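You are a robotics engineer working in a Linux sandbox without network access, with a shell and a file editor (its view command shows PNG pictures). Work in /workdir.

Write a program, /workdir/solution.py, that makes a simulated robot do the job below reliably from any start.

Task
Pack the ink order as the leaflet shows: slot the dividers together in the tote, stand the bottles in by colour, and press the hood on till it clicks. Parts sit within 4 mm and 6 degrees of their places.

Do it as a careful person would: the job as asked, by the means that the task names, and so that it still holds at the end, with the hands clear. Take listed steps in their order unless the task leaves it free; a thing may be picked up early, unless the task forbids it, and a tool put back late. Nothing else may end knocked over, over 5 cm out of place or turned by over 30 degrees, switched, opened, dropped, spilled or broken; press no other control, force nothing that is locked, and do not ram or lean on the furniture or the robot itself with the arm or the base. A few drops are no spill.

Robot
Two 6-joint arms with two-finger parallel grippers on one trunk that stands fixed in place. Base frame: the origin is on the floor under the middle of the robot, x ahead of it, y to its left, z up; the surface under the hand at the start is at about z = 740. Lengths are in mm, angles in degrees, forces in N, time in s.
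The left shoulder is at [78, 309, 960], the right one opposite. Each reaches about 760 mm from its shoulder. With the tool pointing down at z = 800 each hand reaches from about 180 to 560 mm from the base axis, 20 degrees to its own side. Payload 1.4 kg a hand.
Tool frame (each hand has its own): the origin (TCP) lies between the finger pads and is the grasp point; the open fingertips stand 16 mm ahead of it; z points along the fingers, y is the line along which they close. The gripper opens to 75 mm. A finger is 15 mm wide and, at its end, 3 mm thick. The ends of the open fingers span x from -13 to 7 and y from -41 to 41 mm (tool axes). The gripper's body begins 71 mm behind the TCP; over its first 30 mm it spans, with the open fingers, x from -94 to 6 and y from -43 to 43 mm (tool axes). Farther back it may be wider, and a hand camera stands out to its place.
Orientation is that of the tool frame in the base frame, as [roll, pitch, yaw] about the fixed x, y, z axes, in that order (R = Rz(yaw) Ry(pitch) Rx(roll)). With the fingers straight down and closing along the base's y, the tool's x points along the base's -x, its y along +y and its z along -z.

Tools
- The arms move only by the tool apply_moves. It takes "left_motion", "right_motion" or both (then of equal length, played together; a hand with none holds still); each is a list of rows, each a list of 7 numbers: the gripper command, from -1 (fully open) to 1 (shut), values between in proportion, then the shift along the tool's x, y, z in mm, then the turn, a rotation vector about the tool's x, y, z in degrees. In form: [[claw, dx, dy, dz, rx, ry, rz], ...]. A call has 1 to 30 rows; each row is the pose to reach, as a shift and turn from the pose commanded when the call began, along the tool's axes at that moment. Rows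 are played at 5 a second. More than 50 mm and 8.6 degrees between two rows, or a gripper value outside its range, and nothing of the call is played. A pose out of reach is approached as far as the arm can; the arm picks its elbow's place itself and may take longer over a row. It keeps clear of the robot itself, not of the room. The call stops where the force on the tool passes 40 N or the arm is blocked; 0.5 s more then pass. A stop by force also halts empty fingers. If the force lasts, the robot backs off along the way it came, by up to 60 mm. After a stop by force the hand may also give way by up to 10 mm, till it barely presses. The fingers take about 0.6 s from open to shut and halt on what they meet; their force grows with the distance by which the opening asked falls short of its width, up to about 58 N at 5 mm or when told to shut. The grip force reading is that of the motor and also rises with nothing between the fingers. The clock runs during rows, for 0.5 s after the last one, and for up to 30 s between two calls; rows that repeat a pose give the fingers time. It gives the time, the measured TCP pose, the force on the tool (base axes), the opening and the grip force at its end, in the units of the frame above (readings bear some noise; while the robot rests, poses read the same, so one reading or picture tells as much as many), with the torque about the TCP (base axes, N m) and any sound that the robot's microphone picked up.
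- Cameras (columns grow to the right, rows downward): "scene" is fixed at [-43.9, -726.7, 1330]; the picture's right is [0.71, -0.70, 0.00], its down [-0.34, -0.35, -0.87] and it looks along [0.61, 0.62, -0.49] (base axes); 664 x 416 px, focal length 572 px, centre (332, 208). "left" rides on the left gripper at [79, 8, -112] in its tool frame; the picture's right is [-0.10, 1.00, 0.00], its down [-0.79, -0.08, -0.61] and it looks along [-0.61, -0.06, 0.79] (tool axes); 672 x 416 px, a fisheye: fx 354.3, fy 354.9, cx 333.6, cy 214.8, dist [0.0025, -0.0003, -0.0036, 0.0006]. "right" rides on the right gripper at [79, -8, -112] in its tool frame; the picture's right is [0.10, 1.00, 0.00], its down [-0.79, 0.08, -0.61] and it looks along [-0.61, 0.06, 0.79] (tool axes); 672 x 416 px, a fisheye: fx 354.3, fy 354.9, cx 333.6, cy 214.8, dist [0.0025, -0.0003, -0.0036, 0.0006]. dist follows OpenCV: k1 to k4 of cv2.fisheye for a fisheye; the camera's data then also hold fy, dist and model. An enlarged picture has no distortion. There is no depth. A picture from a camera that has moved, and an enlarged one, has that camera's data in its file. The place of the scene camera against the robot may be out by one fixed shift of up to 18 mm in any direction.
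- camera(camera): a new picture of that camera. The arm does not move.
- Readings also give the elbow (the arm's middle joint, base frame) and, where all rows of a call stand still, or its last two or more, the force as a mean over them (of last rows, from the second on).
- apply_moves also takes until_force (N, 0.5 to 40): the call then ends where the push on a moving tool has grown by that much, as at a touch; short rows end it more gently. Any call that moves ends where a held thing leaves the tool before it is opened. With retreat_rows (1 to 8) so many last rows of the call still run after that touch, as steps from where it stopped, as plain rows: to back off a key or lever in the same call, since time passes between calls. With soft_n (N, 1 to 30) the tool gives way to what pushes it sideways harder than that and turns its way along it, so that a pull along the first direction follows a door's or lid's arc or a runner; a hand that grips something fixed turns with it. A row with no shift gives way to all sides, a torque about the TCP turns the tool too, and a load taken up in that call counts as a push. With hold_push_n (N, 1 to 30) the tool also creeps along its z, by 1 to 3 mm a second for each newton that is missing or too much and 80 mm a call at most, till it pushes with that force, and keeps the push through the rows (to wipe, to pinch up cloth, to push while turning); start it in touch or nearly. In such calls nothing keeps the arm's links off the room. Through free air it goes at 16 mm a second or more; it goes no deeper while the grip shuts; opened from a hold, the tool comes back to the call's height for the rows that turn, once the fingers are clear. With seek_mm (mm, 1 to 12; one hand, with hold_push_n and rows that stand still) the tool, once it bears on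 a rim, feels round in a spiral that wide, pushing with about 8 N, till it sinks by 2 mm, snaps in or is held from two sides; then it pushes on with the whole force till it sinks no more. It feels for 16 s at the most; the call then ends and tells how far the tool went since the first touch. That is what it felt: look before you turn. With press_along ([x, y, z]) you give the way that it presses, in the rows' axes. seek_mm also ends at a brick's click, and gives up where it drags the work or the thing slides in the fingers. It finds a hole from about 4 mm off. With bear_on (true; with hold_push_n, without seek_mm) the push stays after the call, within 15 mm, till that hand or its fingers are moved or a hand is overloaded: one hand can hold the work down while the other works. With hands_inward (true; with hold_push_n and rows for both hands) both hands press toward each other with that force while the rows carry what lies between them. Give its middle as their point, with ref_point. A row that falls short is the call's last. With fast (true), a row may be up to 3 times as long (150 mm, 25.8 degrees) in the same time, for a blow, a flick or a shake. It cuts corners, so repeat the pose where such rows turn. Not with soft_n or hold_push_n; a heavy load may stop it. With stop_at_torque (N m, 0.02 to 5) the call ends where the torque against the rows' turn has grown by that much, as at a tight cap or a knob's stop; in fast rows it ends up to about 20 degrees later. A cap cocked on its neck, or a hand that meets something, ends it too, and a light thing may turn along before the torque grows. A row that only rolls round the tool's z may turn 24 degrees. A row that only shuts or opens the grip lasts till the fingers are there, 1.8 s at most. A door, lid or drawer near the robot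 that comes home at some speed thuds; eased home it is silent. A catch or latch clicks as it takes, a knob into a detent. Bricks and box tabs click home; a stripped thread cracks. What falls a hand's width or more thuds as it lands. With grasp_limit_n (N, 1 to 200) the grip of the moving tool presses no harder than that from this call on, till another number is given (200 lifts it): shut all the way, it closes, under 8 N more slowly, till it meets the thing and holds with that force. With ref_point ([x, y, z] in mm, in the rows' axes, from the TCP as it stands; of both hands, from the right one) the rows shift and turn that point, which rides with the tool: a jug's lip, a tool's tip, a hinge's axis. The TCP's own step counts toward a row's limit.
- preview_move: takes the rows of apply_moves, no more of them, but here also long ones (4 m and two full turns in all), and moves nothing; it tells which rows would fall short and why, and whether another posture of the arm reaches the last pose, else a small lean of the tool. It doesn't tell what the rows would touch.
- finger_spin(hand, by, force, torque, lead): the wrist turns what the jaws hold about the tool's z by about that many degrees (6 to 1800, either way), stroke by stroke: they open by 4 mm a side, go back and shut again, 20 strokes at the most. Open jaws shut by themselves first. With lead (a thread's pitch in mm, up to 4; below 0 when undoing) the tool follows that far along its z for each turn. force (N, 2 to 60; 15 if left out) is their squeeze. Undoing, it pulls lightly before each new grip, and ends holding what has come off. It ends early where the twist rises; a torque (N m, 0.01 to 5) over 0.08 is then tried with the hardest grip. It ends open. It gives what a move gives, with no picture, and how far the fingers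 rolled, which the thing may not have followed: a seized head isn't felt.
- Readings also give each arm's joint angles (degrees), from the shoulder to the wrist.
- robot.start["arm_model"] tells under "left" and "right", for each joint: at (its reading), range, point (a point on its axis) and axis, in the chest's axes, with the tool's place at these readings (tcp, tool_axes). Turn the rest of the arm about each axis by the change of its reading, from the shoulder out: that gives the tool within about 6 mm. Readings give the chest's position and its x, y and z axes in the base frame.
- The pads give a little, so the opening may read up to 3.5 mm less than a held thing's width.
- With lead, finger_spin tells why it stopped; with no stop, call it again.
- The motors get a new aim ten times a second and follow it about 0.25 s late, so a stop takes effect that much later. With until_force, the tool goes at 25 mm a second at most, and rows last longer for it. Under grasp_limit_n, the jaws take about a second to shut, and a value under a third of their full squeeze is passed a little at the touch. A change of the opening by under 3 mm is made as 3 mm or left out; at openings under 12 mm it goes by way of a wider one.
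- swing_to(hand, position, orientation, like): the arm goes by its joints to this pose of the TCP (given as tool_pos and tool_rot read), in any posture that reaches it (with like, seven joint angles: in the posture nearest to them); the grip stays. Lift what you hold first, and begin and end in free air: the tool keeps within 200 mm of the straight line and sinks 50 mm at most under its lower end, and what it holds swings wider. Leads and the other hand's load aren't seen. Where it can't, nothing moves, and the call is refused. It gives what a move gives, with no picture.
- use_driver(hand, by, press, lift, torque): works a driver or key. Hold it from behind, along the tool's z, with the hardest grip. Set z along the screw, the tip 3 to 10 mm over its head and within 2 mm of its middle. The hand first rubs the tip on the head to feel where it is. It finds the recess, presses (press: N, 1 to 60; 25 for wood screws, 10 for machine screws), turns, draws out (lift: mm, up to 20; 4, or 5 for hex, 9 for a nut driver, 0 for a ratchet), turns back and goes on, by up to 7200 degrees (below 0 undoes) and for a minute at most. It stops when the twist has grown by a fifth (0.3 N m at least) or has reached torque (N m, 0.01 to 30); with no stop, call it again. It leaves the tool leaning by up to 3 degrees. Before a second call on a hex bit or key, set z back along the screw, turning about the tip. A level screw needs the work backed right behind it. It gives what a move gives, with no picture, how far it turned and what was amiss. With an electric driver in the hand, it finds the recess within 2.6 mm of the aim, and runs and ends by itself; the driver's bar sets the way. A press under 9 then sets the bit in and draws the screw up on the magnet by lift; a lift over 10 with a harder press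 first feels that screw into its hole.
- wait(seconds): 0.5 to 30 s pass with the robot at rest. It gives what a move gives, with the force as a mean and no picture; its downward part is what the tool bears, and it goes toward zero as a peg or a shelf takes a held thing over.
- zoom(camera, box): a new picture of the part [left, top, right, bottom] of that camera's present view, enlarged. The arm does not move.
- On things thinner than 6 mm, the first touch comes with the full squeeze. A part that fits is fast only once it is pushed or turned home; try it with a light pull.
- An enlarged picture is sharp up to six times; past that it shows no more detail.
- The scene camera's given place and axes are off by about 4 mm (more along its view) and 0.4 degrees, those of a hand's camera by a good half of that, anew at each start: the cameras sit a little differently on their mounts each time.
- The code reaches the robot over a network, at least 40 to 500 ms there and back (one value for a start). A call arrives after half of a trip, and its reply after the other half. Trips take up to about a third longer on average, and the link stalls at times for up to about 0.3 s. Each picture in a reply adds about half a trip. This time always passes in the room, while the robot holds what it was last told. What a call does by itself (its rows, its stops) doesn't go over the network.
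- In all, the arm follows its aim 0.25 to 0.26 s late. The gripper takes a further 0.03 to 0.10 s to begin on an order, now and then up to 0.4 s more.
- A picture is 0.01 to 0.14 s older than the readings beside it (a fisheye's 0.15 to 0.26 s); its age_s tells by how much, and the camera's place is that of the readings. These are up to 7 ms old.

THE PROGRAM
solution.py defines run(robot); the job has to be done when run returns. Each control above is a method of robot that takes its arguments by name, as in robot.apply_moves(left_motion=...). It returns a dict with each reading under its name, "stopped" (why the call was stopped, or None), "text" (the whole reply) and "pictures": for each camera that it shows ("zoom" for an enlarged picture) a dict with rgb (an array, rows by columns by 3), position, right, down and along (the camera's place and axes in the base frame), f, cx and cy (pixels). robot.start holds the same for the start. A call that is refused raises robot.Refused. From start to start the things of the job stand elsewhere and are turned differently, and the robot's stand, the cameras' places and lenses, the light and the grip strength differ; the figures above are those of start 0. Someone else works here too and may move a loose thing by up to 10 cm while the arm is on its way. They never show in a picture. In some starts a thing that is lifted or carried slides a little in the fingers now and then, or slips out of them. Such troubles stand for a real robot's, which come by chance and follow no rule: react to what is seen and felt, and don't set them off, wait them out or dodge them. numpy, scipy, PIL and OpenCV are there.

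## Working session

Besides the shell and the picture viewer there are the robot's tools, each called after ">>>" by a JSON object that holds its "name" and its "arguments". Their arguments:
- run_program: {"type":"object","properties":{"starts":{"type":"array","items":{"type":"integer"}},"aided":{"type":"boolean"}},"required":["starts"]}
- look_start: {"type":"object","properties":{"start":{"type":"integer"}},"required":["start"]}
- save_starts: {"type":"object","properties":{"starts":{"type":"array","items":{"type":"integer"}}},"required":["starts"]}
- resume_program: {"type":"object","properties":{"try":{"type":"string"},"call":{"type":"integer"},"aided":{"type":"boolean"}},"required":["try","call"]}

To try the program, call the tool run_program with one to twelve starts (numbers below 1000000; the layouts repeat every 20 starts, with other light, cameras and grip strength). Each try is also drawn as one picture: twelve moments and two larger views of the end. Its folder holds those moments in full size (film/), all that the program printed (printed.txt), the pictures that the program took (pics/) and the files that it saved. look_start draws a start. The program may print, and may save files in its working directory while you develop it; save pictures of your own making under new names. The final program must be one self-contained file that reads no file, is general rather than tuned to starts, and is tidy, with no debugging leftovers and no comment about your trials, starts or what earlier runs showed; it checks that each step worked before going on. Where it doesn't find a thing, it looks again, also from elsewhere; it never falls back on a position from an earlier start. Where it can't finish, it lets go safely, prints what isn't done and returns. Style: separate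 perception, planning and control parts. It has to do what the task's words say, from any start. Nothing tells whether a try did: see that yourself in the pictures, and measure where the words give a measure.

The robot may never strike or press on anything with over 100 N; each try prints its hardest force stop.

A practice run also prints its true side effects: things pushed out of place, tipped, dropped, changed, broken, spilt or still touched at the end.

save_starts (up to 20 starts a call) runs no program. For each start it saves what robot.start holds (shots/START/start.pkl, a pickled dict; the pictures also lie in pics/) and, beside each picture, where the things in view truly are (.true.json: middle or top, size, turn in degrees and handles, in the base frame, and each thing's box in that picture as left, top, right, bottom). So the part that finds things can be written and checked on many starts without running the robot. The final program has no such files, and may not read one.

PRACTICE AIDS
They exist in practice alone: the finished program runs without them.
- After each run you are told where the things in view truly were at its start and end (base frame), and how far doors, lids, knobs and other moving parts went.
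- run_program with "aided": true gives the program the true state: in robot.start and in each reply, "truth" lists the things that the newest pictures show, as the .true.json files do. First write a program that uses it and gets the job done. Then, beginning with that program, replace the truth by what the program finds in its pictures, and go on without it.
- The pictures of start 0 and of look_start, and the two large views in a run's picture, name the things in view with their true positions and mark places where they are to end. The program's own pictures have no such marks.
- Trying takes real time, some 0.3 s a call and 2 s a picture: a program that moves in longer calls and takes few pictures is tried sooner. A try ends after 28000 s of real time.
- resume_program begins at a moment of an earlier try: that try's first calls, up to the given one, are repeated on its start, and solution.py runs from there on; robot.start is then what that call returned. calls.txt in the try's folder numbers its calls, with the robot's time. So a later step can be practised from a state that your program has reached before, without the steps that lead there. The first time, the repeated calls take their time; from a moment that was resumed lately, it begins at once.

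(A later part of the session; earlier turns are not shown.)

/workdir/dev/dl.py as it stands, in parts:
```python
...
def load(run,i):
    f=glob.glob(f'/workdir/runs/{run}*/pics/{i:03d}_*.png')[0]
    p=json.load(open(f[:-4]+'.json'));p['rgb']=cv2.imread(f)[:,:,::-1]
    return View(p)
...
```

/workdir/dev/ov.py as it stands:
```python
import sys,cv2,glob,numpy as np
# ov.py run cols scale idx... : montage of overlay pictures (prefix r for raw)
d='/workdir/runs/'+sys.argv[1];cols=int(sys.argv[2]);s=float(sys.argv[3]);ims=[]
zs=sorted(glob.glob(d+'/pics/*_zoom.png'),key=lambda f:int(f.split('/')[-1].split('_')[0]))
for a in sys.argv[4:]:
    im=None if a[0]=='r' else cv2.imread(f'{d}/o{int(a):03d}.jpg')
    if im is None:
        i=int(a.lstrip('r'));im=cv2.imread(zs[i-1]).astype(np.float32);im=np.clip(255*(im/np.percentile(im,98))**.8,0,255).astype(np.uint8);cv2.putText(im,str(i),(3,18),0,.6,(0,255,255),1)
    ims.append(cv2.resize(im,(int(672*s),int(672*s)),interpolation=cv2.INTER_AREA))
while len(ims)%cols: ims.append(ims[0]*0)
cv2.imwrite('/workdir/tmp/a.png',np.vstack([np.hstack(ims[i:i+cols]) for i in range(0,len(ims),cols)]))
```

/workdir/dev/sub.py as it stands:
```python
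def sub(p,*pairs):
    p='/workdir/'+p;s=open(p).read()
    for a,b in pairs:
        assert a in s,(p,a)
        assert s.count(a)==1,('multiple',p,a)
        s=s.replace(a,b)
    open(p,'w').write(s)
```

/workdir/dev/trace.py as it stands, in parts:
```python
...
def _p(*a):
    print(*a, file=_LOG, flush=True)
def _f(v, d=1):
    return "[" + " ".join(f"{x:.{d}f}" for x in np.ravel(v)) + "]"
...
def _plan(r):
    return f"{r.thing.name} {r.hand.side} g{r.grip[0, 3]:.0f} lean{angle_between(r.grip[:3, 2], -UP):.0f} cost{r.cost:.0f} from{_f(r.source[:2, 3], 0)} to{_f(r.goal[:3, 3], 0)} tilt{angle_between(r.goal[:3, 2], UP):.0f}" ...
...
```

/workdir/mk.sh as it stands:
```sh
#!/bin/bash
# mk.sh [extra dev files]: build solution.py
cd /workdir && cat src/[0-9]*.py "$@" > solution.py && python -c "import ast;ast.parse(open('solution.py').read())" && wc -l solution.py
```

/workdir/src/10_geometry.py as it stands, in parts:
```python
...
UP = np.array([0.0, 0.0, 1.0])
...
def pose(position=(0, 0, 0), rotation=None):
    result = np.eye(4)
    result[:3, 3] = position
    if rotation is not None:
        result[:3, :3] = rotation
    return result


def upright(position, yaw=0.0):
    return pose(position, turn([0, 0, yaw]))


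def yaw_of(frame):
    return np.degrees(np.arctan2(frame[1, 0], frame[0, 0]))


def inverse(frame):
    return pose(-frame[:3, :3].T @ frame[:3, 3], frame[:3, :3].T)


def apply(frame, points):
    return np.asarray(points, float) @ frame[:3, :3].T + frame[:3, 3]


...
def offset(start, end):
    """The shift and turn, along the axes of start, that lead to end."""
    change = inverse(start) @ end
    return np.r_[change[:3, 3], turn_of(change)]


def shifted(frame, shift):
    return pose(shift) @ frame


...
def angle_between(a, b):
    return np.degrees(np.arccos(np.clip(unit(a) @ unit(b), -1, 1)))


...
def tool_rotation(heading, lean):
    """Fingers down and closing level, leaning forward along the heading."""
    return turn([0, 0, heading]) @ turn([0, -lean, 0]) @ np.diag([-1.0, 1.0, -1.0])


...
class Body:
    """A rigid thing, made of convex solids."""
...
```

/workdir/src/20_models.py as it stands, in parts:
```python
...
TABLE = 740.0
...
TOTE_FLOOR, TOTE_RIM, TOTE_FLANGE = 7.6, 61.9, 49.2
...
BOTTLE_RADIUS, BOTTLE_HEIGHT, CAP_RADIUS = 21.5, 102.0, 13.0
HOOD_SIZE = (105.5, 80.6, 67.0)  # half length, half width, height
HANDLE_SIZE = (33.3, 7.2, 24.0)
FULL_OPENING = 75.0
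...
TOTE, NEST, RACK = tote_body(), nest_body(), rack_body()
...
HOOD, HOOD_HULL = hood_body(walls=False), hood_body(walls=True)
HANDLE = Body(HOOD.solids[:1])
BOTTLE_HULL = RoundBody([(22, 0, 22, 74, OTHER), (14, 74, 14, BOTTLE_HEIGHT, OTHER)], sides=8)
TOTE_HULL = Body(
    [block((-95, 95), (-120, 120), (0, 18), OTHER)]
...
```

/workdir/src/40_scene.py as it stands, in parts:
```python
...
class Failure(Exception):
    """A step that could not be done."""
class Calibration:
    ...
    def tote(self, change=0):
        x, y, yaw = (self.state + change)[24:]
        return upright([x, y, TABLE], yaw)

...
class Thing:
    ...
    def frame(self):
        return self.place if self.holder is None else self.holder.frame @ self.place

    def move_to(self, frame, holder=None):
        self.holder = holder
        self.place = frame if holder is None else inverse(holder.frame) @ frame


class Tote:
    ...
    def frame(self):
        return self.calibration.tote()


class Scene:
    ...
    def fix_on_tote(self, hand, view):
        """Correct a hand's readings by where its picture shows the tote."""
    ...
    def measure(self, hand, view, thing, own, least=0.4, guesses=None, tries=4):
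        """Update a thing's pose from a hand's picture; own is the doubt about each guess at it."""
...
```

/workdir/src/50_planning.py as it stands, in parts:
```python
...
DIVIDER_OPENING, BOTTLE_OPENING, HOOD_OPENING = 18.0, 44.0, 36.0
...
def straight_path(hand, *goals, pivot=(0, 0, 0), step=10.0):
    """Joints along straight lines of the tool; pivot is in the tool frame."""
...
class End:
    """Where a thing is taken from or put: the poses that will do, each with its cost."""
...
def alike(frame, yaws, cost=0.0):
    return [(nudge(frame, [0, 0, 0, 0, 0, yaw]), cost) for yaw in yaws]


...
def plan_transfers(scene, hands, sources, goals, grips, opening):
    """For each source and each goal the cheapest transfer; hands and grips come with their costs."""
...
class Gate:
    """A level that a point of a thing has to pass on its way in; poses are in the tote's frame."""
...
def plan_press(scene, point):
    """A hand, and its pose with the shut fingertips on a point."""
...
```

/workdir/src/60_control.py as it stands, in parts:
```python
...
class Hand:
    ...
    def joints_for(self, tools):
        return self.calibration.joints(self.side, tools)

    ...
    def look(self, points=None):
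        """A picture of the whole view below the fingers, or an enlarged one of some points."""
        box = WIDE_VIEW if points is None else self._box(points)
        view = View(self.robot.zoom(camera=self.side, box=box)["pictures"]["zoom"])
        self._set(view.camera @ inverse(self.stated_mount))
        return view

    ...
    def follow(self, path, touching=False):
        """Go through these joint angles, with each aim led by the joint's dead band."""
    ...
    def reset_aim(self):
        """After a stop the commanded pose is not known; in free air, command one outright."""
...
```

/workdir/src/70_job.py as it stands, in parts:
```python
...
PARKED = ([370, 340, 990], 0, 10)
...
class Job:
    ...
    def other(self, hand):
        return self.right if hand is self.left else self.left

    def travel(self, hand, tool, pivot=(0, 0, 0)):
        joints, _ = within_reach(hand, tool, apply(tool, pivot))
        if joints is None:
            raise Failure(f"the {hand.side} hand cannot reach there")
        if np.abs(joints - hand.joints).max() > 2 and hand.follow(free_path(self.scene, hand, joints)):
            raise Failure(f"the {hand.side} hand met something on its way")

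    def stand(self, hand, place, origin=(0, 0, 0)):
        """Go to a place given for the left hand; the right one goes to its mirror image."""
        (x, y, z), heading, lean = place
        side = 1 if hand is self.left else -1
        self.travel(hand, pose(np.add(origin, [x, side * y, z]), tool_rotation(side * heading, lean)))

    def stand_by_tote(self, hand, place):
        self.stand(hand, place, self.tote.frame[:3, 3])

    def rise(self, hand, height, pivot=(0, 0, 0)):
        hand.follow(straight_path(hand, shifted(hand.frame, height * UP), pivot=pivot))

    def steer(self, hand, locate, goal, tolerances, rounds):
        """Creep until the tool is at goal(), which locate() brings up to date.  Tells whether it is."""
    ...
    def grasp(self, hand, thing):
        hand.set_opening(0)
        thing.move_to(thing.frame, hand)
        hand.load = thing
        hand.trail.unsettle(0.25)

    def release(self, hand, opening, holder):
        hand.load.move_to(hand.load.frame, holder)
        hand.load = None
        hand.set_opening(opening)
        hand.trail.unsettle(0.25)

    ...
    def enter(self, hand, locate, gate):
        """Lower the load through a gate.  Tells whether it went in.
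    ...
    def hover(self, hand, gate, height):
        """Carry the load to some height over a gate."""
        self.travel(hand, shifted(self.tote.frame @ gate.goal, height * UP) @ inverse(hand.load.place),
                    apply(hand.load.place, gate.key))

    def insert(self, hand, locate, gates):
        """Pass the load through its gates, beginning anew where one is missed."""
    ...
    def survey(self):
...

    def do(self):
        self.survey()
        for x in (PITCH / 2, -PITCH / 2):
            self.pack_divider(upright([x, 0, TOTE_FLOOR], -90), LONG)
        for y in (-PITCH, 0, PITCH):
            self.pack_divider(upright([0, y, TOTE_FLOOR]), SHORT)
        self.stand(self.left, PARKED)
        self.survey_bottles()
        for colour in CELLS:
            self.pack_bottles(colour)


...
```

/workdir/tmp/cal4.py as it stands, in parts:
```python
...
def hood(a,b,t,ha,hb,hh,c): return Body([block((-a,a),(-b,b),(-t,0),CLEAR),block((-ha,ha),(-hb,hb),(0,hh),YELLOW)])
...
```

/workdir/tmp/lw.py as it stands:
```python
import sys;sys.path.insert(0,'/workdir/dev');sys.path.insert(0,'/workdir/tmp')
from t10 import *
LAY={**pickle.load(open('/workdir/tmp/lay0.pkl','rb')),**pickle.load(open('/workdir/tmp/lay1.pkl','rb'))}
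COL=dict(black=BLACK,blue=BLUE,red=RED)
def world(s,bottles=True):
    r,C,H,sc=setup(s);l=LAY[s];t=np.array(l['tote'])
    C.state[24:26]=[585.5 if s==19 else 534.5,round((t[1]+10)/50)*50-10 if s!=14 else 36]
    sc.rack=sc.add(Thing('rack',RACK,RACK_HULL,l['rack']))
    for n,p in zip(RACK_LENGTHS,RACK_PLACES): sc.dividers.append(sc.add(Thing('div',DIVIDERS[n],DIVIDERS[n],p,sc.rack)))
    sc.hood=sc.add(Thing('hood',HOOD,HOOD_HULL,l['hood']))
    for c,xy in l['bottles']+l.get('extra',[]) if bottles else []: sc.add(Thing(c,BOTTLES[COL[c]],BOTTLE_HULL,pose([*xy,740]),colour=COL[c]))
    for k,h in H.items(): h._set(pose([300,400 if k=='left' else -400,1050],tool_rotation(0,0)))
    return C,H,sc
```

View /workdir/tmp/a.png

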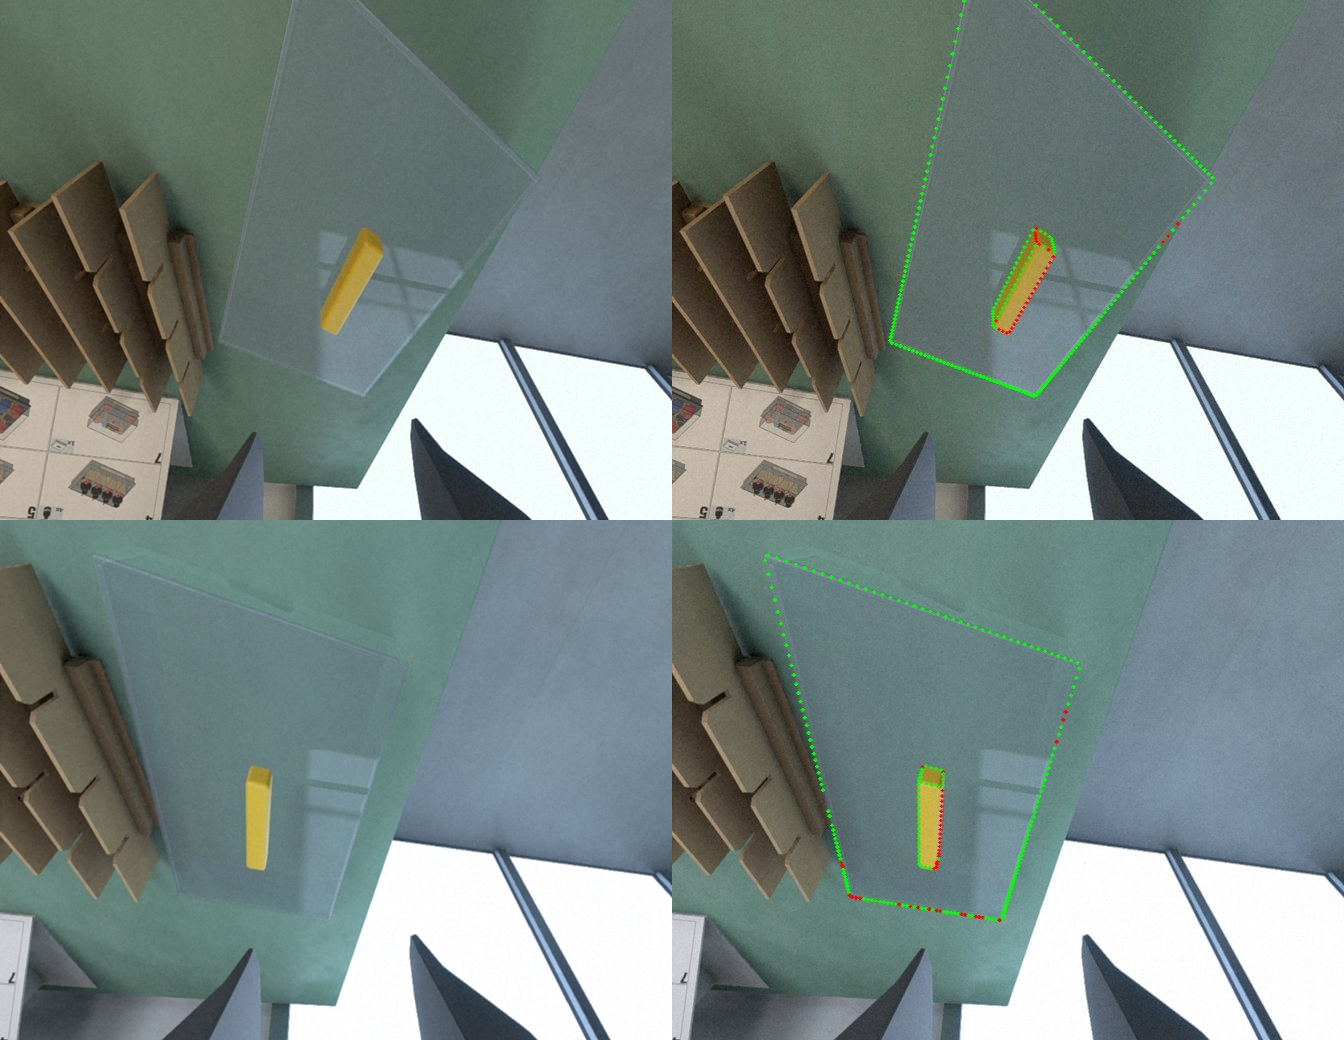

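```bash
cd /workdir; cat dev/sub.py; cat tmp/f3.py; python - <<'E'
import pickle
s=pickle.load(open('shots/0/start.pkl','rb'))
print(s['arm_model']['left']['range']); print([k for k in s])
E
cat dev/dl.py | head -70
```

```text
def sub(p,*pairs):
    p='/workdir/'+p;s=open(p).read()
    for a,b in pairs:
        assert a in s,(p,a)
        assert s.count(a)==1,('multiple',p,a)
        s=s.replace(a,b)
    open(p,'w').write(s)
from lw import *
CELLS={BLACK:[(0,y,7.6) for y in (-75,-25,25,75)],BLUE:[(x,y,7.6) for x in (-50,50) for y in (-25,25)],RED:[(x,y,7.6) for x in (-50,50) for y in (-75,75)]}
for s in range(int(sys.argv[1]),20,2):
    C,H,sc=world(s);out=[];t=time.process_time()
    for L,seat in [(LONG,upright([x,0,7.6],-90)) for x in (25,-25)]+[(SHORT,upright([0,y,7.6])) for y in (-50,0,50)]:
        p=plan_divider(sc,[d for d in sc.dividers if d.holder is sc.rack and d.body is DIVIDERS[L]],seat,L)
        if p.hand is None: out.append('NONE');continue
        e=offset(sc.tote.frame@seat,p.goal)
        out.append(f"{p.hand.side[0]}{sc.dividers.index(p.thing)}g{p.grip[0,3]:.0f}l{angle_between(p.grip[:3,2],-UP):.0f}"+(f"h{e[2]:.0f}r{angle_between(p.goal[:3,2],UP):.0f}" if e[2]>1 else '')+f"c{p.cost:.0f}");p.thing.move_to(sc.tote.frame@seat,sc.tote)
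    out.append('|')
    for c,cells in CELLS.items():
        cells=list(cells)
        for k in range(9):
            if not cells: break
            p,cell=plan_bottle(sc,sc.loose_bottles([c]),cells)
            if p.hand is None: out.append('NONE');break
            out.append(f"{p.hand.side[0]}{angle_between(p.grip[:3,2],-UP):.0f}c{p.cost:.0f}"+('' if cell else '>'))
            p.thing.move_to(p.goal,sc.tote if cell else None)
            if cell: cells.remove(cell)
    print(s,*out,'%.0fs'%(time.process_time()-t),flush=True)
[[-148.0, 173.0], [-88.0, 118.0], [0.0, 0.0], [2.0, 175.0], [-88.0, 88.0], [2.0, 178.0], [-118.0, 118.0]]
['stopped', 'text', 't', 'left_tool_pos', 'left_tool_rot', 'left_wrist_force', 'left_moment', 'left_grip_width', 'left_grasp_force', 'left_joint angles', 'left_elbow', 'right_tool_pos', 'right_tool_rot', 'right_wrist_force', 'right_moment', 'right_grip_width', 'right_grasp_force', 'right_joint angles', 'right_elbow', 'chest position', 'chest axes', 'pictures', 'arm_model']
import glob,json,pickle,sys,time
for _f in sorted(glob.glob('/workdir/src/[0-9]*.py')):
    exec(compile(open(_f).read(),_f,'exec'),globals())
np.set_printoptions(precision=2,suppress=True,linewidth=170)
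def load(run,i):
    f=glob.glob(f'/workdir/runs/{run}*/pics/{i:03d}_*.png')[0]
    p=json.load(open(f[:-4]+'.json'));p['rgb']=cv2.imread(f)[:,:,::-1]
    return View(p)
def draw(view,placed,idx=(0,),s=1,gain=None):
    im=view.rgb[:,:,::-1]
    im=np.clip(255*(im/np.percentile(im,98))**0.8,0,255).astype(np.uint8)
    im=cv2.resize(im,None,fx=s,fy=s,interpolation=cv2.INTER_CUBIC)
    for i in idx:
        e=EdgeSet(view,placed,i,1.5,3.0); sup=e.support(placed[i][1])
        for p,q in zip(e.pixels,sup):
            cv2.circle(im,tuple(int(round(x)) for x in ((p+.5)*s-.5)*8),int(8*(1 if s==1 else 1.3)),(0,255,0) if q>.25 else (0,0,255),-1,cv2.LINE_AA,3)
    return im
def tile(ims,cols,out='/workdir/tmp/a.png',scale=1):
    H=max(i.shape[0] for i in ims);W=max(i.shape[1] for i in ims)
    ims=[np.pad(i,((0,H-i.shape[0]),(0,W-i.shape[1]),(0,0))) for i in ims]
    while len(ims)%cols: ims.append(ims[0]*0)
    im=np.vstack([np.hstack(ims[i:i+cols]) for i in range(0,len(ims),cols)])
    if scale!=1: im=cv2.resize(im,None,fx=scale,fy=scale,interpolation=cv2.INTER_AREA)
    cv2.imwrite(out,im)
def mount(side):
    s=1 if side=='left' else -1
    return pose([79,8*s,-112],nearest_rotation([[-.1*s,1,0],[-.79,-.08*s,-.61],[-.61,-.06*s,.79]]))
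def label(im,t):
    cv2.putText(im,t,(3,18),0,.55,(0,255,255),1,cv2.LINE_AA);return im
def calibrate(make,P,fixed,groups,iters=6,verbose=True):
    """groups: list of [views, frame, others]; refines P and frames"""
    keys=[k for k in P if k not in fixed]
    for it in range(iters):
        B=make(**P);Bs=[make(**{**P,k:P[k]+.001}) for k in keys]
        n=len(keys)+6*len(groups);H=np.eye(n)*1e-2;g=np.zeros(n)
        for gi,(vs,T,oth) in enumerate(groups):
            eye=inverse(T)[:3,3];O=B.outline(eye,2.0001)[0]
            if isinstance(B,RoundBody):
                from scipy.spatial import cKDTree
                dO=[]
                for b in Bs:
                    o=b.outline(eye,2.0001)[0];d=o[cKDTree(o).query(O)[1]]-O;d[np.linalg.norm(d,axis=1)>.01]=0;dO.append(d*1000)
            else:
                corners=lambda b:np.vstack([s.corners for s in b.solids]);C=corners(B);E=[];o=0
                for s in B.solids:
                    for e in s.edges: E.append([o+np.argmin(np.abs(s.corners-p).sum(1)) for p in e])
                    o+=len(s.corners)
                E=np.array(E);A=C[E[:,0]];D=C[E[:,1]]-A;dC=[(corners(b)-C)*1000 for b in Bs]
            for v in vs:
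                e=EdgeSet(v,[(B,T),*oth],0,3.5 if it<iters/2 else 1.2,2.0001)
                if len(e.points)<10: continue
                gaps,w=e.pull(T,1.5 if it<iters/3 else .6 if it<iters*2/3 else .25);now=e.moved(T);p0=e.points.copy()
                if isinstance(B,RoundBody):
                    j=cKDTree(O).query(p0)[1];dP=[d[j] for d in dO]
                else:
                    lam=np.clip(((p0[:,None]-A)*D).sum(2)/(D*D).sum(1),0,1);d=np.linalg.norm(A+lam[...,None]*D-p0[:,None],axis=2);j=d.argmin(1);l=lam[np.arange(len(j)),j][:,None]
                    dP=[(1-l)*d[E[j,0]]+l*d[E[j,1]] for d in dC]
                J=np.zeros((n,len(gaps)))
                for ki in range(len(keys)):
                    e.points=p0+.01*dP[ki];J[ki]=(e.moved(T)-now)/.01
                e.points=p0
                J[len(keys)+6*gi:len(keys)+6*gi+6]=np.array([e.moved(nudge(T,.01*x))-now for x in np.eye(6)])/.01
                H+=(J*w)@J.T;g+=J@(w*gaps)
        x=np.linalg.solve(H+np.diag([.5]*len(keys)+[0]*6*len(groups)),g)
        for k,d in zip(keys,x): P[k]+=d
        for i,G in enumerate(groups): G[1]=nudge(G[1],x[len(keys)+6*i:len(keys)+6*i+6])
        if verbose and it>=iters-2: print({k:round(float(v),2) for k,v in P.items()})
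    return P
def multi(view,body,T,spread,oth=(),n=12,reach=10,seed=0):
    rng=np.random.default_rng(seed)
```

```bash
cd /workdir; cat >> src/50_planning.py <<'E'


def plan_hood(scene):
    """The hood is gripped across its handle, by fingers that lean along it."""
    grips = [(pose([x, 0, HOOD_SIZE[2] + 19], tool_rotation(0, lean)), 0.4 * abs(x) + 0.5 * abs(lean - 15))
             for x in (0, -10, -18) for lean in np.arange(5, 76, 2.5)]
    source = End(scene.hood, alike(scene.hood.frame, (0, 180)), TABLE + 30)
    goal = End(None, alike(scene.tote.frame @ HOOD_SEAT, (0, 180)), TABLE + TOTE_FLOOR + BOTTLE_HEIGHT + 14)
    hands = [(scene.hands["left"], 0), (scene.hands["right"], 8)]
    return plan_transfers(scene, hands, [source], [goal], grips, HOOD_OPENING)[0][0]
E
python - <<'E'
import sys;sys.path.insert(0,'dev')
from sub import sub
sub('src/20_models.py',("HANDLE = Body(HOOD.solids[:1])\n","HANDLE = Body(HOOD.solids[:1])\nHOOD_SEAT = upright([0, 0, TOTE_FLANGE], -90)\n"))
E
cat > tmp/f4.py <<'E'
from lw import *
for s in range(20):
    C,H,sc=world(s,False)
    for d in sc.dividers: sc.things.remove(d)
    p=plan_hood(sc)
    if p.hand is None: print(s,'NONE');continue
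    j=[p.hand.joints_for(f@p.grip) for f in (p.source,p.goal,shifted(p.goal,75*UP))]
    print(s,p.hand.side,p.grip[0,3],'lean %.0f c%.0f'%(angle_between(p.grip[:3,2],-UP),p.cost),sc.hood.frame[:2,3].round(),round(yaw_of(p.source)),round(yaw_of(p.goal)),*[(a.round().astype(int),round(float(b))) for a,b in j[:2]],round(float(j[2][1])))
    h,t=plan_press(sc,apply(sc.tote.frame,[0,0,140]));print('    press',h.side,'lean %.0f'%angle_between(t[:3,2],-UP),h.joints_for(t)[0].round())
E
export OMP_NUM_THREADS=1; python tmp/f4.py | sed 's/array//g'
```

```text
0 left 0.0 lean 60 c35 [481. 452.] -18 -90 (([-31,  28, 127, -23,  50, -31]), 92) (([ 22,  52,  67,  29,  36, -52]), 34) 22
    press right lean 30 [32. 47. 61. 42. 91.  1.]
1 left 0.0 lean 60 c30 [615. 468.] 14 -90 (([-17,  44, 102, -26,  87,  -2]), 69) (([ 22,  52,  67,  29,  36, -52]), 34) 22
    press right lean 30 [32. 47. 61. 42. 91.  1.]
2 left 0.0 lean 60 c35 [417. 462.] -8 -90 (([-37,  19, 144, -34,  53, -26]), 60) (([ 22,  52,  67,  29,  36, -52]), 34) 22
    press right lean 30 [32. 47. 61. 42. 91.  1.]
3 left 0.0 lean 65 c35 [508. 407.] -4 -90 (([-20,  29, 135, -47,  69, -12]), 76) (([ 26,  55,  66,  16,  35, -41]), 33) 23
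    press right lean 25 [27. 46. 61. 48. 91.  2.]
4 left 0.0 lean 65 c35 [590. 404.] -8 -90 (([-16,  40, 114, -37,  69, -12]), 82) (([ 26,  54,  66,  16,  35, -41]), 34) 23
    press right lean 25 [27. 46. 61. 48. 91.  2.]
5 left 0.0 lean 60 c31 [578. 462.] 7 -90 (([-19,  39, 110, -28,  80,  -8]), 78) (([ 22,  52,  67,  29,  36, -52]), 34) 22
    press right lean 30 [32. 47. 61. 42. 91.  1.]
6 left 0.0 lean 65 c35 [553. 403.] -8 -90 (([-18,  35, 124, -41,  67, -13]), 91) (([ 26,  54,  66,  16,  35, -41]), 33) 23
    press right lean 25 [27. 46. 61. 48. 91.  2.]
7 left 0.0 lean 60 c33 [506. 465.] -3 -90 (([-27,  30, 127, -33,  65, -17]), 93) (([ 22,  52,  67,  29,  36, -52]), 34) 22
    press right lean 30 [32. 47. 61. 42. 91.  1.]
8 left 0.0 lean 60 c34 [569. 467.] -9 -90 (([-26,  40, 108, -23,  60, -20]), 75) (([ 22,  52,  67,  29,  36, -52]), 34) 22
    press right lean 30 [32. 47. 61. 42. 91.  1.]
9 left 0.0 lean 60 c32 [513. 424.] 1 -90 (([-20,  29, 131, -38,  74, -10]), 86) (([ 22,  52,  67,  29,  36, -52]), 34) 22
    press right lean 30 [32. 47. 61. 42. 91.  1.]
10 left 0.0 lean 60 c32 [640. 451.] -2 -90 (([-19,  48,  92, -20,  72, -11]), 60) (([ 22,  52,  67,  29,  36, -52]), 34) 22
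    press right lean 30 [32. 47. 61. 42. 91.  1.]
11 left 0.0 lean 63 c35 [533. 403.] -7 -90 (([-19,  32, 128, -39,  68, -13]), 92) (([ 26,  55,  63,  21,  37, -43]), 31) 19
    press right lean 25 [27. 46. 61. 48. 91.  2.]
12 left 0.0 lean 65 c34 [491. 409.] 1 -90 (([-19,  27, 140, -51,  74,  -8]), 67) (([ 26,  55,  66,  16,  35, -41]), 33) 23
    press right lean 25 [27. 46. 61. 48. 91.  2.]
13 left 0.0 lean 70 c37 [516. 383.] -5 -90 (([-16,  32, 138, -59,  70,  -9]), 56) (([ 30,  59,  63,   4,  35, -31]), 30) 21
    press right lean 20 [22. 46. 59. 55. 91.  2.]
14 left 0.0 lean 55 c31 [542. 522.] 1 -90 (([-30,  38, 106, -14,  67, -19]), 73) (([ 18,  50,  66,  40,  39, -61]), 33) 20
    press left lean 28 [29. 46. 61. 45. 90. -1.]
15 left 0.0 lean 60 c33 [484. 465.] -3 -90 (([-29,  27, 130, -31,  64, -18]), 87) (([ 22,  52,  67,  29,  36, -52]), 34) 22
    press right lean 30 [32. 47. 61. 42. 91.  1.]
16 left 0.0 lean 60 c32 [623. 474.] 0 -90 (([-22,  47,  96, -21,  71, -12]), 63) (([ 22,  52,  67,  29,  36, -52]), 34) 22
    press right lean 30 [32. 47. 61. 42. 91.  1.]
17 left 0.0 lean 60 c30 [586. 451.] 13 -90 (([-16,  39, 109, -27,  87,  -3]), 77) (([ 22,  52,  67,  29,  36, -52]), 34) 22
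    press right lean 30 [32. 47. 61. 42. 91.  1.]
18 left 0.0 lean 60 c32 [604. 445.] 0 -90 (([-19,  42, 104, -25,  74, -10]), 71) (([ 22,  52,  67,  29,  36, -52]), 34) 22
    press right lean 30 [32. 47. 61. 42. 91.  1.]
19 left -18.0 lean 75 c78 [552. 423.] 4 -90 (([-18,  38, 134, -66,  76,  -5]), 42) (([ 20,  64,  55,   9,  25, -35]), 22) 13
    press right lean 35 [24. 47. 62. 36. 90. -0.]
```

```bash
cd /workdir; python - <<'E'
import sys;sys.path.insert(0,'dev')
from sub import sub
sub('src/70_job.py',("    def do(self):\n",'''    # ---- hood ----

    def take_hood(self, hood, plan):
        hand, scene = plan.hand, self.scene

        def locate():
            if not scene.measure(hand, hand.look(), hood, [2, 2, 1, 0.3, 0.3, 1], 0.3):
                raise Failure("the hood was not where it had been")

        def above(height):
            return lambda: shifted(hood.frame @ plan.grip, height * UP)

        hood.move_to(plan.source)
        hand.claw = 1 - 2 * HOOD_OPENING / FULL_OPENING
        self.travel(hand, above(70)())
        self.steer(hand, locate, above(65), [9, 6, 12, 3, 3, 3], 2)
        hand.follow(straight_path(hand, above(30)(), above(3)()))
        self.steer(hand, locate, above(0), [3, 2.5, 2, 1.5, 1.5, 1.5], 3)
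        self.grasp(hand, hood)
        self.rise(hand, 40)

    def do(self):
'''))
E
cat > dev/hood1.py <<'E'


def _do(self):
    self.survey()
    sc = self.scene; hood = sc.hood; plan = plan_hood(sc); hand = plan.hand; w = self.other(hand)
    _p(_plan(plan))
    self.take_hood(hood, plan)
    seat = inverse(self.tote.frame) @ plan.goal
    def shot(h, pts=None, tag=""):
        v = h.look(pts); _SH.append((tag, h.side, v, h.camera, hood.frame.copy(), self.tote.frame.copy(), hand.frame)); return v
    def watch(tag):
        pts = np.vstack([apply(self.tote.frame, TOTE.corners), apply(hood.frame, HOOD_HULL.corners)])
        v = shot(w, pts, tag); sc.fix_on_tote(w, v); sc.measure(w, v, hood, [3, 3, 3, 1.5, 1.5, 1.5], 0.25)
        _p("  hood", _f(offset(self.tote.frame @ seat, hood.frame)))
    shot(hand, None, "lift")
    self.stand(w, PARKED)
    self.travel(hand, shifted(plan.goal, 75 * UP) @ inverse(hood.place))
    sc.fix_on_tote(hand, shot(hand, None, "over"))
    for pl in (([-160, 130, 250], -35, 45), ([-200, 60, 170], -10, 55), ([-70, 225, 260], -60, 50), ([-130, 170, 150], -45, 60), ([-160, 130, 230], -35, 45)):
        self.stand_by_tote(w, pl); watch("high")
    gate = Gate([0, 0, 0], shifted(seat, (TOTE_RIM - TOTE_FLANGE) * UP), [1.5, 1.5, 3, 1, 1, 0.8])
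    self.hover(hand, gate, 20); watch("hover")
    self.enter(hand, lambda: watch("enter"), gate)
    hand.follow(straight_path(hand, shifted(hand.frame, -8 * UP), step=3), touching=True); watch("down")
    self.release(hand, HOOD_OPENING, self.tote); self.rise(hand, 50); watch("free")
    self.stand(hand, PARKED); watch("free")
    for pl in (([-200, 60, 170], -10, 55), ([-70, 225, 260], -60, 50), ([-130, 170, 150], -45, 60), ([-65, 115, 280], -20, 20)):
        self.stand_by_tote(w, pl); watch("rest")
    point = apply(hood.frame, [0, 0, HOOD_SIZE[2] + HANDLE_SIZE[2]])
    ph, tool = plan_press(sc, point); ph.claw = 1.0
    self.travel(ph, shifted(tool, 25 * UP)); sc.fix_on_tote(ph, shot(ph, None, "press"))
    self.steer(ph, lambda: sc.fix_on_tote(ph, ph.look()), lambda: shifted(tool, 6 * UP), [2, 1.5, 3, 3, 3, 3], 3)
    self.stand_by_tote(self.other(ph), ([-160, 130, 200], -35, 45)); w = self.other(ph)
    for d in range(0, 64, 6):
        st = ph.follow(straight_path(ph, shifted(tool, -d * UP), step=30)[-1:], touching=True)
        _p("PRESS", d, _f(offset(tool, ph.frame)), ph.reply["text"].replace("\n", " | ")[:60], _f(ph.force), _f(ph.reply[ph.side + "_moment"], 2)); watch("press")
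        if st or "lick" in ph.reply["text"]:
            _p(ph.reply["text"]); 
            if st: break
    ph.reset_aim(); self.rise(ph, 50); watch("end")
    _pk.dump([(t, s, v.__dict__, *r) for t, s, v, *r in _SH], open("sh.pkl", "wb"))
_SH = []
Job.do = _do
E
./mk.sh dev/trace.py dev/hood1.py
```

```text
1908 solution.py
```

>>> {"name": "run_program", "arguments": {"starts": [1,9]}}

```text
start 1: the program ran to its end; ended at 67 s after 32 calls; force stops 0; side effects: ink hood is still touched; picture: runs/018_start1/film.png
truly, at the start (base frame, mm): short divider middle [526.0, 156.0, 782.0], turned 7.0 degrees; short divider middle [522.0, 194.0, 782.0], turned 7.0 degrees; short divider middle [517.0, 232.0, 782.0], turned 7.0 degrees; long divider middle [512.0, 269.0, 782.0], turned 7.0 degrees; long divider middle [507.0, 307.0, 782.0], turned 7.0 degrees; red ink bottle middle [511.0, -264.0, 791.0], turned -87.0 degrees; blue ink bottle middle [328.0, -131.0, 791.0], turned -31.0 degrees; blue ink bottle middle [435.0, -421.0, 791.0], turned -42.0 degrees; red ink bottle middle [613.0, -183.0, 791.0], turned -4.0 degrees; black ink bottle middle [421.0, -195.0, 791.0], turned -31.0 degrees; black ink bottle middle [515.0, -343.0, 791.0], turned 25.0 degrees; black ink bottle middle [380.0, -303.0, 791.0], turned 77.0 degrees; black ink bottle middle [594.0, -266.0, 791.0], turned 82.0 degrees; red ink bottle middle [512.0, -438.0, 791.0], turned 112.0 degrees; blue ink bottle middle [666.0, -398.0, 791.0], turned 96.0 degrees; blue ink bottle middle [521.0, -197.0, 791.0], turned 145.0 degrees
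truly, at the end (base frame, mm): short divider middle [526.0, 156.0, 782.0], turned 7.0 degrees; short divider middle [522.0, 194.0, 782.0], turned 7.0 degrees; short divider middle [517.0, 232.0, 782.0], turned 7.0 degrees; long divider middle [512.0, 269.0, 782.0], turned 7.0 degrees; long divider middle [507.0, 307.0, 782.0], turned 7.0 degrees; red ink bottle middle [511.0, -264.0, 791.0], turned -87.0 degrees; blue ink bottle middle [328.0, -131.0, 791.0], turned -31.0 degrees; blue ink bottle middle [435.0, -421.0, 791.0], turned -42.0 degrees; red ink bottle middle [613.0, -183.0, 791.0], turned -4.0 degrees; black ink bottle middle [421.0, -195.0, 791.0], turned -31.0 degrees; black ink bottle middle [515.0, -343.0, 791.0], turned 25.0 degrees; black ink bottle middle [380.0, -303.0, 791.0], turned 77.0 degrees; black ink bottle middle [594.0, -266.0, 791.0], turned 82.0 degrees; red ink bottle middle [512.0, -438.0, 791.0], turned 112.0 degrees; blue ink bottle middle [666.0, -398.0, 791.0], turned 96.0 degrees; blue ink bottle middle [521.0, -197.0, 791.0], turned 145.0 degrees
Not finished: the left hand has no free way
calls 34 t 66.7 cpu 9

start 9: the program ran to its end; ended at 68 s after 32 calls; force stops 0; side effects: ink hood is still touched; picture: runs/018_start9/film.png
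truly, at the start (base frame, mm): short divider middle [529.0, 154.0, 782.0], turned 1.0 degrees; short divider middle [528.0, 192.0, 782.0], turned 1.0 degrees; short divider middle [528.0, 230.0, 782.0], turned 1.0 degrees; long divider middle [528.0, 268.0, 782.0], turned 1.0 degrees; long divider middle [527.0, 306.0, 782.0], turned 1.0 degrees; red ink bottle middle [504.0, -264.0, 791.0], turned -88.0 degrees; blue ink bottle middle [352.0, -117.0, 791.0], turned -68.0 degrees; blue ink bottle middle [384.0, -433.0, 791.0], turned -39.0 degrees; red ink bottle middle [596.0, -185.0, 791.0], turned -18.0 degrees; black ink bottle middle [366.0, -276.0, 791.0], turned 12.0 degrees; black ink bottle middle [514.0, -342.0, 791.0], turned 24.0 degrees; black ink bottle middle [420.0, -349.0, 791.0], turned 42.0 degrees; black ink bottle middle [646.0, -262.0, 791.0], turned 91.0 degrees; red ink bottle middle [467.0, -457.0, 791.0], turned 75.0 degrees; blue ink bottle middle [581.0, -434.0, 791.0], turned 103.0 degrees; blue ink bottle middle [519.0, -178.0, 791.0], turned 137.0 degrees
truly, at the end (base frame, mm): short divider middle [529.0, 154.0, 782.0], turned 1.0 degrees; short divider middle [528.0, 192.0, 782.0], turned 1.0 degrees; short divider middle [528.0, 230.0, 782.0], turned 1.0 degrees; long divider middle [528.0, 268.0, 782.0], turned 1.0 degrees; long divider middle [527.0, 306.0, 782.0], turned 1.0 degrees; red ink bottle middle [504.0, -264.0, 791.0], turned -88.0 degrees; blue ink bottle middle [352.0, -117.0, 791.0], turned -68.0 degrees; blue ink bottle middle [384.0, -433.0, 791.0], turned -39.0 degrees; red ink bottle middle [596.0, -185.0, 791.0], turned -18.0 degrees; black ink bottle middle [366.0, -276.0, 791.0], turned 12.0 degrees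; black ink bottle middle [514.0, -342.0, 791.0], turned 24.0 degrees; black ink bottle middle [420.0, -349.0, 791.0], turned 42.0 degrees; black ink bottle middle [646.0, -262.0, 791.0], turned 91.0 degrees; red ink bottle middle [467.0, -457.0, 791.0], turned 75.0 degrees; blue ink bottle middle [581.0, -434.0, 791.0], turned 103.0 degrees; blue ink bottle middle [519.0, -178.0, 791.0], turned 137.0 degrees
Not finished: the left hand has no free way
calls 34 t 68.2 cpu 8
```

```bash
cd /workdir; sed -i 's/^        self.grasp(hand, hood)\n        self.rise(hand, 40)//' src/70_job.py; python - <<'E'
import sys;sys.path.insert(0,'dev')
from sub import sub
sub('src/70_job.py',("        self.grasp(hand, hood)\n        self.rise(hand, 40)","        self.grasp(hand, hood)\n        self.rise(hand, 120)"))
E
./mk.sh dev/trace.py dev/hood1.py; tail -22 runs/018_start1/log.txt | cut -c1-170; python dev/ov.py 018_start1 3 0.6 8 9 10 11 12 r13
```

```text
1908 solution.py
      fit hood s0.43 n296 d[7.9 0.4 -2.0 0.6 -0.9 -0.2] 0.4s
  steer True left[2.5 0.4 10.1 -0.4 -1.0 0.9]
    play left c23 t52 n9 dq[0.28 9.70 1.86 -12.37 0.76 -0.55] lag[0.18 1.01 0.43 -0.90 0.21 -0.57] b87 z87.5 F[0 0 1] w36.0 
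    look left pic11 f301
      fit hood s0.40 n157 d[7.3 -4.1 -0.2 -0.3 -0.3 -0.2] 0.2s
    play left c25 t55 n7 dq[-0.14 1.72 -0.04 -3.64 -0.99 0.15] lag[0.11 0.90 0.06 -0.89 -0.21 0.43] b87 z83.2 F[-1 0 1] w36.0 
   step want[-0.00 1.84 -0.00 -4.01 -0.83 0.29] got[-0.14 1.72 -0.04 -3.64 -0.99 0.15]
    look left pic12 f301
      fit hood s0.47 n173 d[-10.4 0.4 -0.7 0.1 1.1 0.4] 0.2s
    play left c27 t57 n6 dq[0.56 -1.05 -0.18 2.76 1.14 0.48] lag[0.14 -0.94 0.20 0.86 0.37 0.08] b87 z85.7 F[3 2 -3] w36.0 
   step want[0.34 -1.06 -0.00 3.41 1.18 0.26] got[0.56 -1.05 -0.18 2.76 1.14 0.48]
    look left pic13 f301
      fit hood s0.51 n154 d[-3.7 1.1 1.2 0.1 -0.1 -0.1] 0.0s
    play left c29 t59 n5 dq[-0.74 -0.48 -0.26 2.22 0.03 -0.36] lag[-0.23 -1.09 0.28 0.65 -0.01 -0.38] b87 z84.7 F[1 -0 -0] w36.0 
   step want[-0.39 -0.64 -0.00 2.44 -0.00 -0.24] got[-0.74 -0.48 -0.26 2.22 0.03 -0.36]
    look left pic14 f301
      fit hood s0.60 n156 d[-0.9 3.6 3.3 -0.2 -0.0 0.1] 0.1s
  steer False left[-0.6 0.5 -3.1 0.3 -0.2 -0.2]
    play left c31 t60 n2 dq[-0.04 0.08 -0.23 0.95 0.07 -0.03] lag[-0.23 -1.07 0.25 -0.04 -0.05 -0.28] b87 z82.5 F[2 -0 -1] w15.6 
    play left c32 t62 n6 dq[0.04 -4.24 -0.50 8.25 -0.07 -0.06] lag[-0.07 -2.04 -1.28 -1.09 0.09 -0.05] b86 z101.2 F[-1 0 -3] w15.6 
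    look left pic15 f301
    play right c34 t67 n18 dq[-31.03 16.71 -39.40 58.32 7.20 1.01] lag[-0.25 0.57 -0.85 0.37 0.25 -0.04] b79 z247.2 F[-1 0 0] w75.0 
```

>>> {"name": "run_program", "arguments": {"starts": [1,9]}}

```text
start 1: the program ran to its end; ended at 52 s after 24 calls; force stops 0; side effects: ink hood is still touched; picture: runs/019_start1/film.png
truly, at the start (base frame, mm): short divider middle [526.0, 156.0, 782.0], turned 7.0 degrees; short divider middle [522.0, 194.0, 782.0], turned 7.0 degrees; short divider middle [517.0, 232.0, 782.0], turned 7.0 degrees; long divider middle [512.0, 269.0, 782.0], turned 7.0 degrees; long divider middle [507.0, 307.0, 782.0], turned 7.0 degrees; red ink bottle middle [511.0, -264.0, 791.0], turned -87.0 degrees; blue ink bottle middle [328.0, -131.0, 791.0], turned -31.0 degrees; blue ink bottle middle [435.0, -421.0, 791.0], turned -42.0 degrees; red ink bottle middle [613.0, -183.0, 791.0], turned -4.0 degrees; black ink bottle middle [421.0, -195.0, 791.0], turned -31.0 degrees; black ink bottle middle [515.0, -343.0, 791.0], turned 25.0 degrees; black ink bottle middle [380.0, -303.0, 791.0], turned 77.0 degrees; black ink bottle middle [594.0, -266.0, 791.0], turned 82.0 degrees; red ink bottle middle [512.0, -438.0, 791.0], turned 112.0 degrees; blue ink bottle middle [666.0, -398.0, 791.0], turned 96.0 degrees; blue ink bottle middle [521.0, -197.0, 791.0], turned 145.0 degrees
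truly, at the end (base frame, mm): short divider middle [526.0, 156.0, 782.0], turned 7.0 degrees; short divider middle [522.0, 194.0, 782.0], turned 7.0 degrees; short divider middle [517.0, 232.0, 782.0], turned 7.0 degrees; long divider middle [512.0, 269.0, 782.0], turned 7.0 degrees; long divider middle [507.0, 307.0, 782.0], turned 7.0 degrees; red ink bottle middle [511.0, -264.0, 791.0], turned -87.0 degrees; blue ink bottle middle [328.0, -131.0, 791.0], turned -31.0 degrees; blue ink bottle middle [435.0, -421.0, 791.0], turned -42.0 degrees; red ink bottle middle [613.0, -183.0, 791.0], turned -4.0 degrees; black ink bottle middle [421.0, -195.0, 791.0], turned -31.0 degrees; black ink bottle middle [515.0, -343.0, 791.0], turned 25.0 degrees; black ink bottle middle [380.0, -303.0, 791.0], turned 77.0 degrees; black ink bottle middle [594.0, -266.0, 791.0], turned 82.0 degrees; red ink bottle middle [512.0, -438.0, 791.0], turned 112.0 degrees; blue ink bottle middle [666.0, -398.0, 791.0], turned 96.0 degrees; blue ink bottle middle [521.0, -197.0, 791.0], turned 145.0 degrees
Not finished: the left hand has no free way
calls 26 t 52.0 cpu 6

start 9: the program ran to its end; ended at 242 s after 142 calls; force stops 0; side effects: none; picture: runs/019_start9/film.png
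truly, at the start (base frame, mm): short divider middle [529.0, 154.0, 782.0], turned 1.0 degrees; short divider middle [528.0, 192.0, 782.0], turned 1.0 degrees; short divider middle [528.0, 230.0, 782.0], turned 1.0 degrees; long divider middle [528.0, 268.0, 782.0], turned 1.0 degrees; long divider middle [527.0, 306.0, 782.0], turned 1.0 degrees; red ink bottle middle [504.0, -264.0, 791.0], turned -88.0 degrees; blue ink bottle middle [352.0, -117.0, 791.0], turned -68.0 degrees; blue ink bottle middle [384.0, -433.0, 791.0], turned -39.0 degrees; red ink bottle middle [596.0, -185.0, 791.0], turned -18.0 degrees; black ink bottle middle [366.0, -276.0, 791.0], turned 12.0 degrees; black ink bottle middle [514.0, -342.0, 791.0], turned 24.0 degrees; black ink bottle middle [420.0, -349.0, 791.0], turned 42.0 degrees; black ink bottle middle [646.0, -262.0, 791.0], turned 91.0 degrees; red ink bottle middle [467.0, -457.0, 791.0], turned 75.0 degrees; blue ink bottle middle [581.0, -434.0, 791.0], turned 103.0 degrees; blue ink bottle middle [519.0, -178.0, 791.0], turned 137.0 degrees
truly, at the end (base frame, mm): short divider middle [529.0, 154.0, 782.0], turned 1.0 degrees; short divider middle [528.0, 192.0, 782.0], turned 1.0 degrees; short divider middle [528.0, 230.0, 782.0], turned 1.0 degrees; long divider middle [528.0, 268.0, 782.0], turned 1.0 degrees; long divider middle [527.0, 306.0, 782.0], turned 1.0 degrees; red ink bottle middle [504.0, -264.0, 791.0], turned -88.0 degrees; blue ink bottle middle [352.0, -117.0, 791.0], turned -68.0 degrees; blue ink bottle middle [384.0, -433.0, 791.0], turned -39.0 degrees; red ink bottle middle [596.0, -185.0, 791.0], turned -18.0 degrees; black ink bottle middle [366.0, -276.0, 791.0], turned 12.0 degrees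; black ink bottle middle [514.0, -342.0, 791.0], turned 24.0 degrees; black ink bottle middle [420.0, -349.0, 791.0], turned 42.0 degrees; black ink bottle middle [646.0, -262.0, 791.0], turned 91.0 degrees; red ink bottle middle [467.0, -457.0, 791.0], turned 75.0 degrees; blue ink bottle middle [581.0, -434.0, 791.0], turned 103.0 degrees; blue ink bottle middle [519.0, -178.0, 791.0], turned 137.0 degrees
calls 144 t 241.1 cpu 52
```

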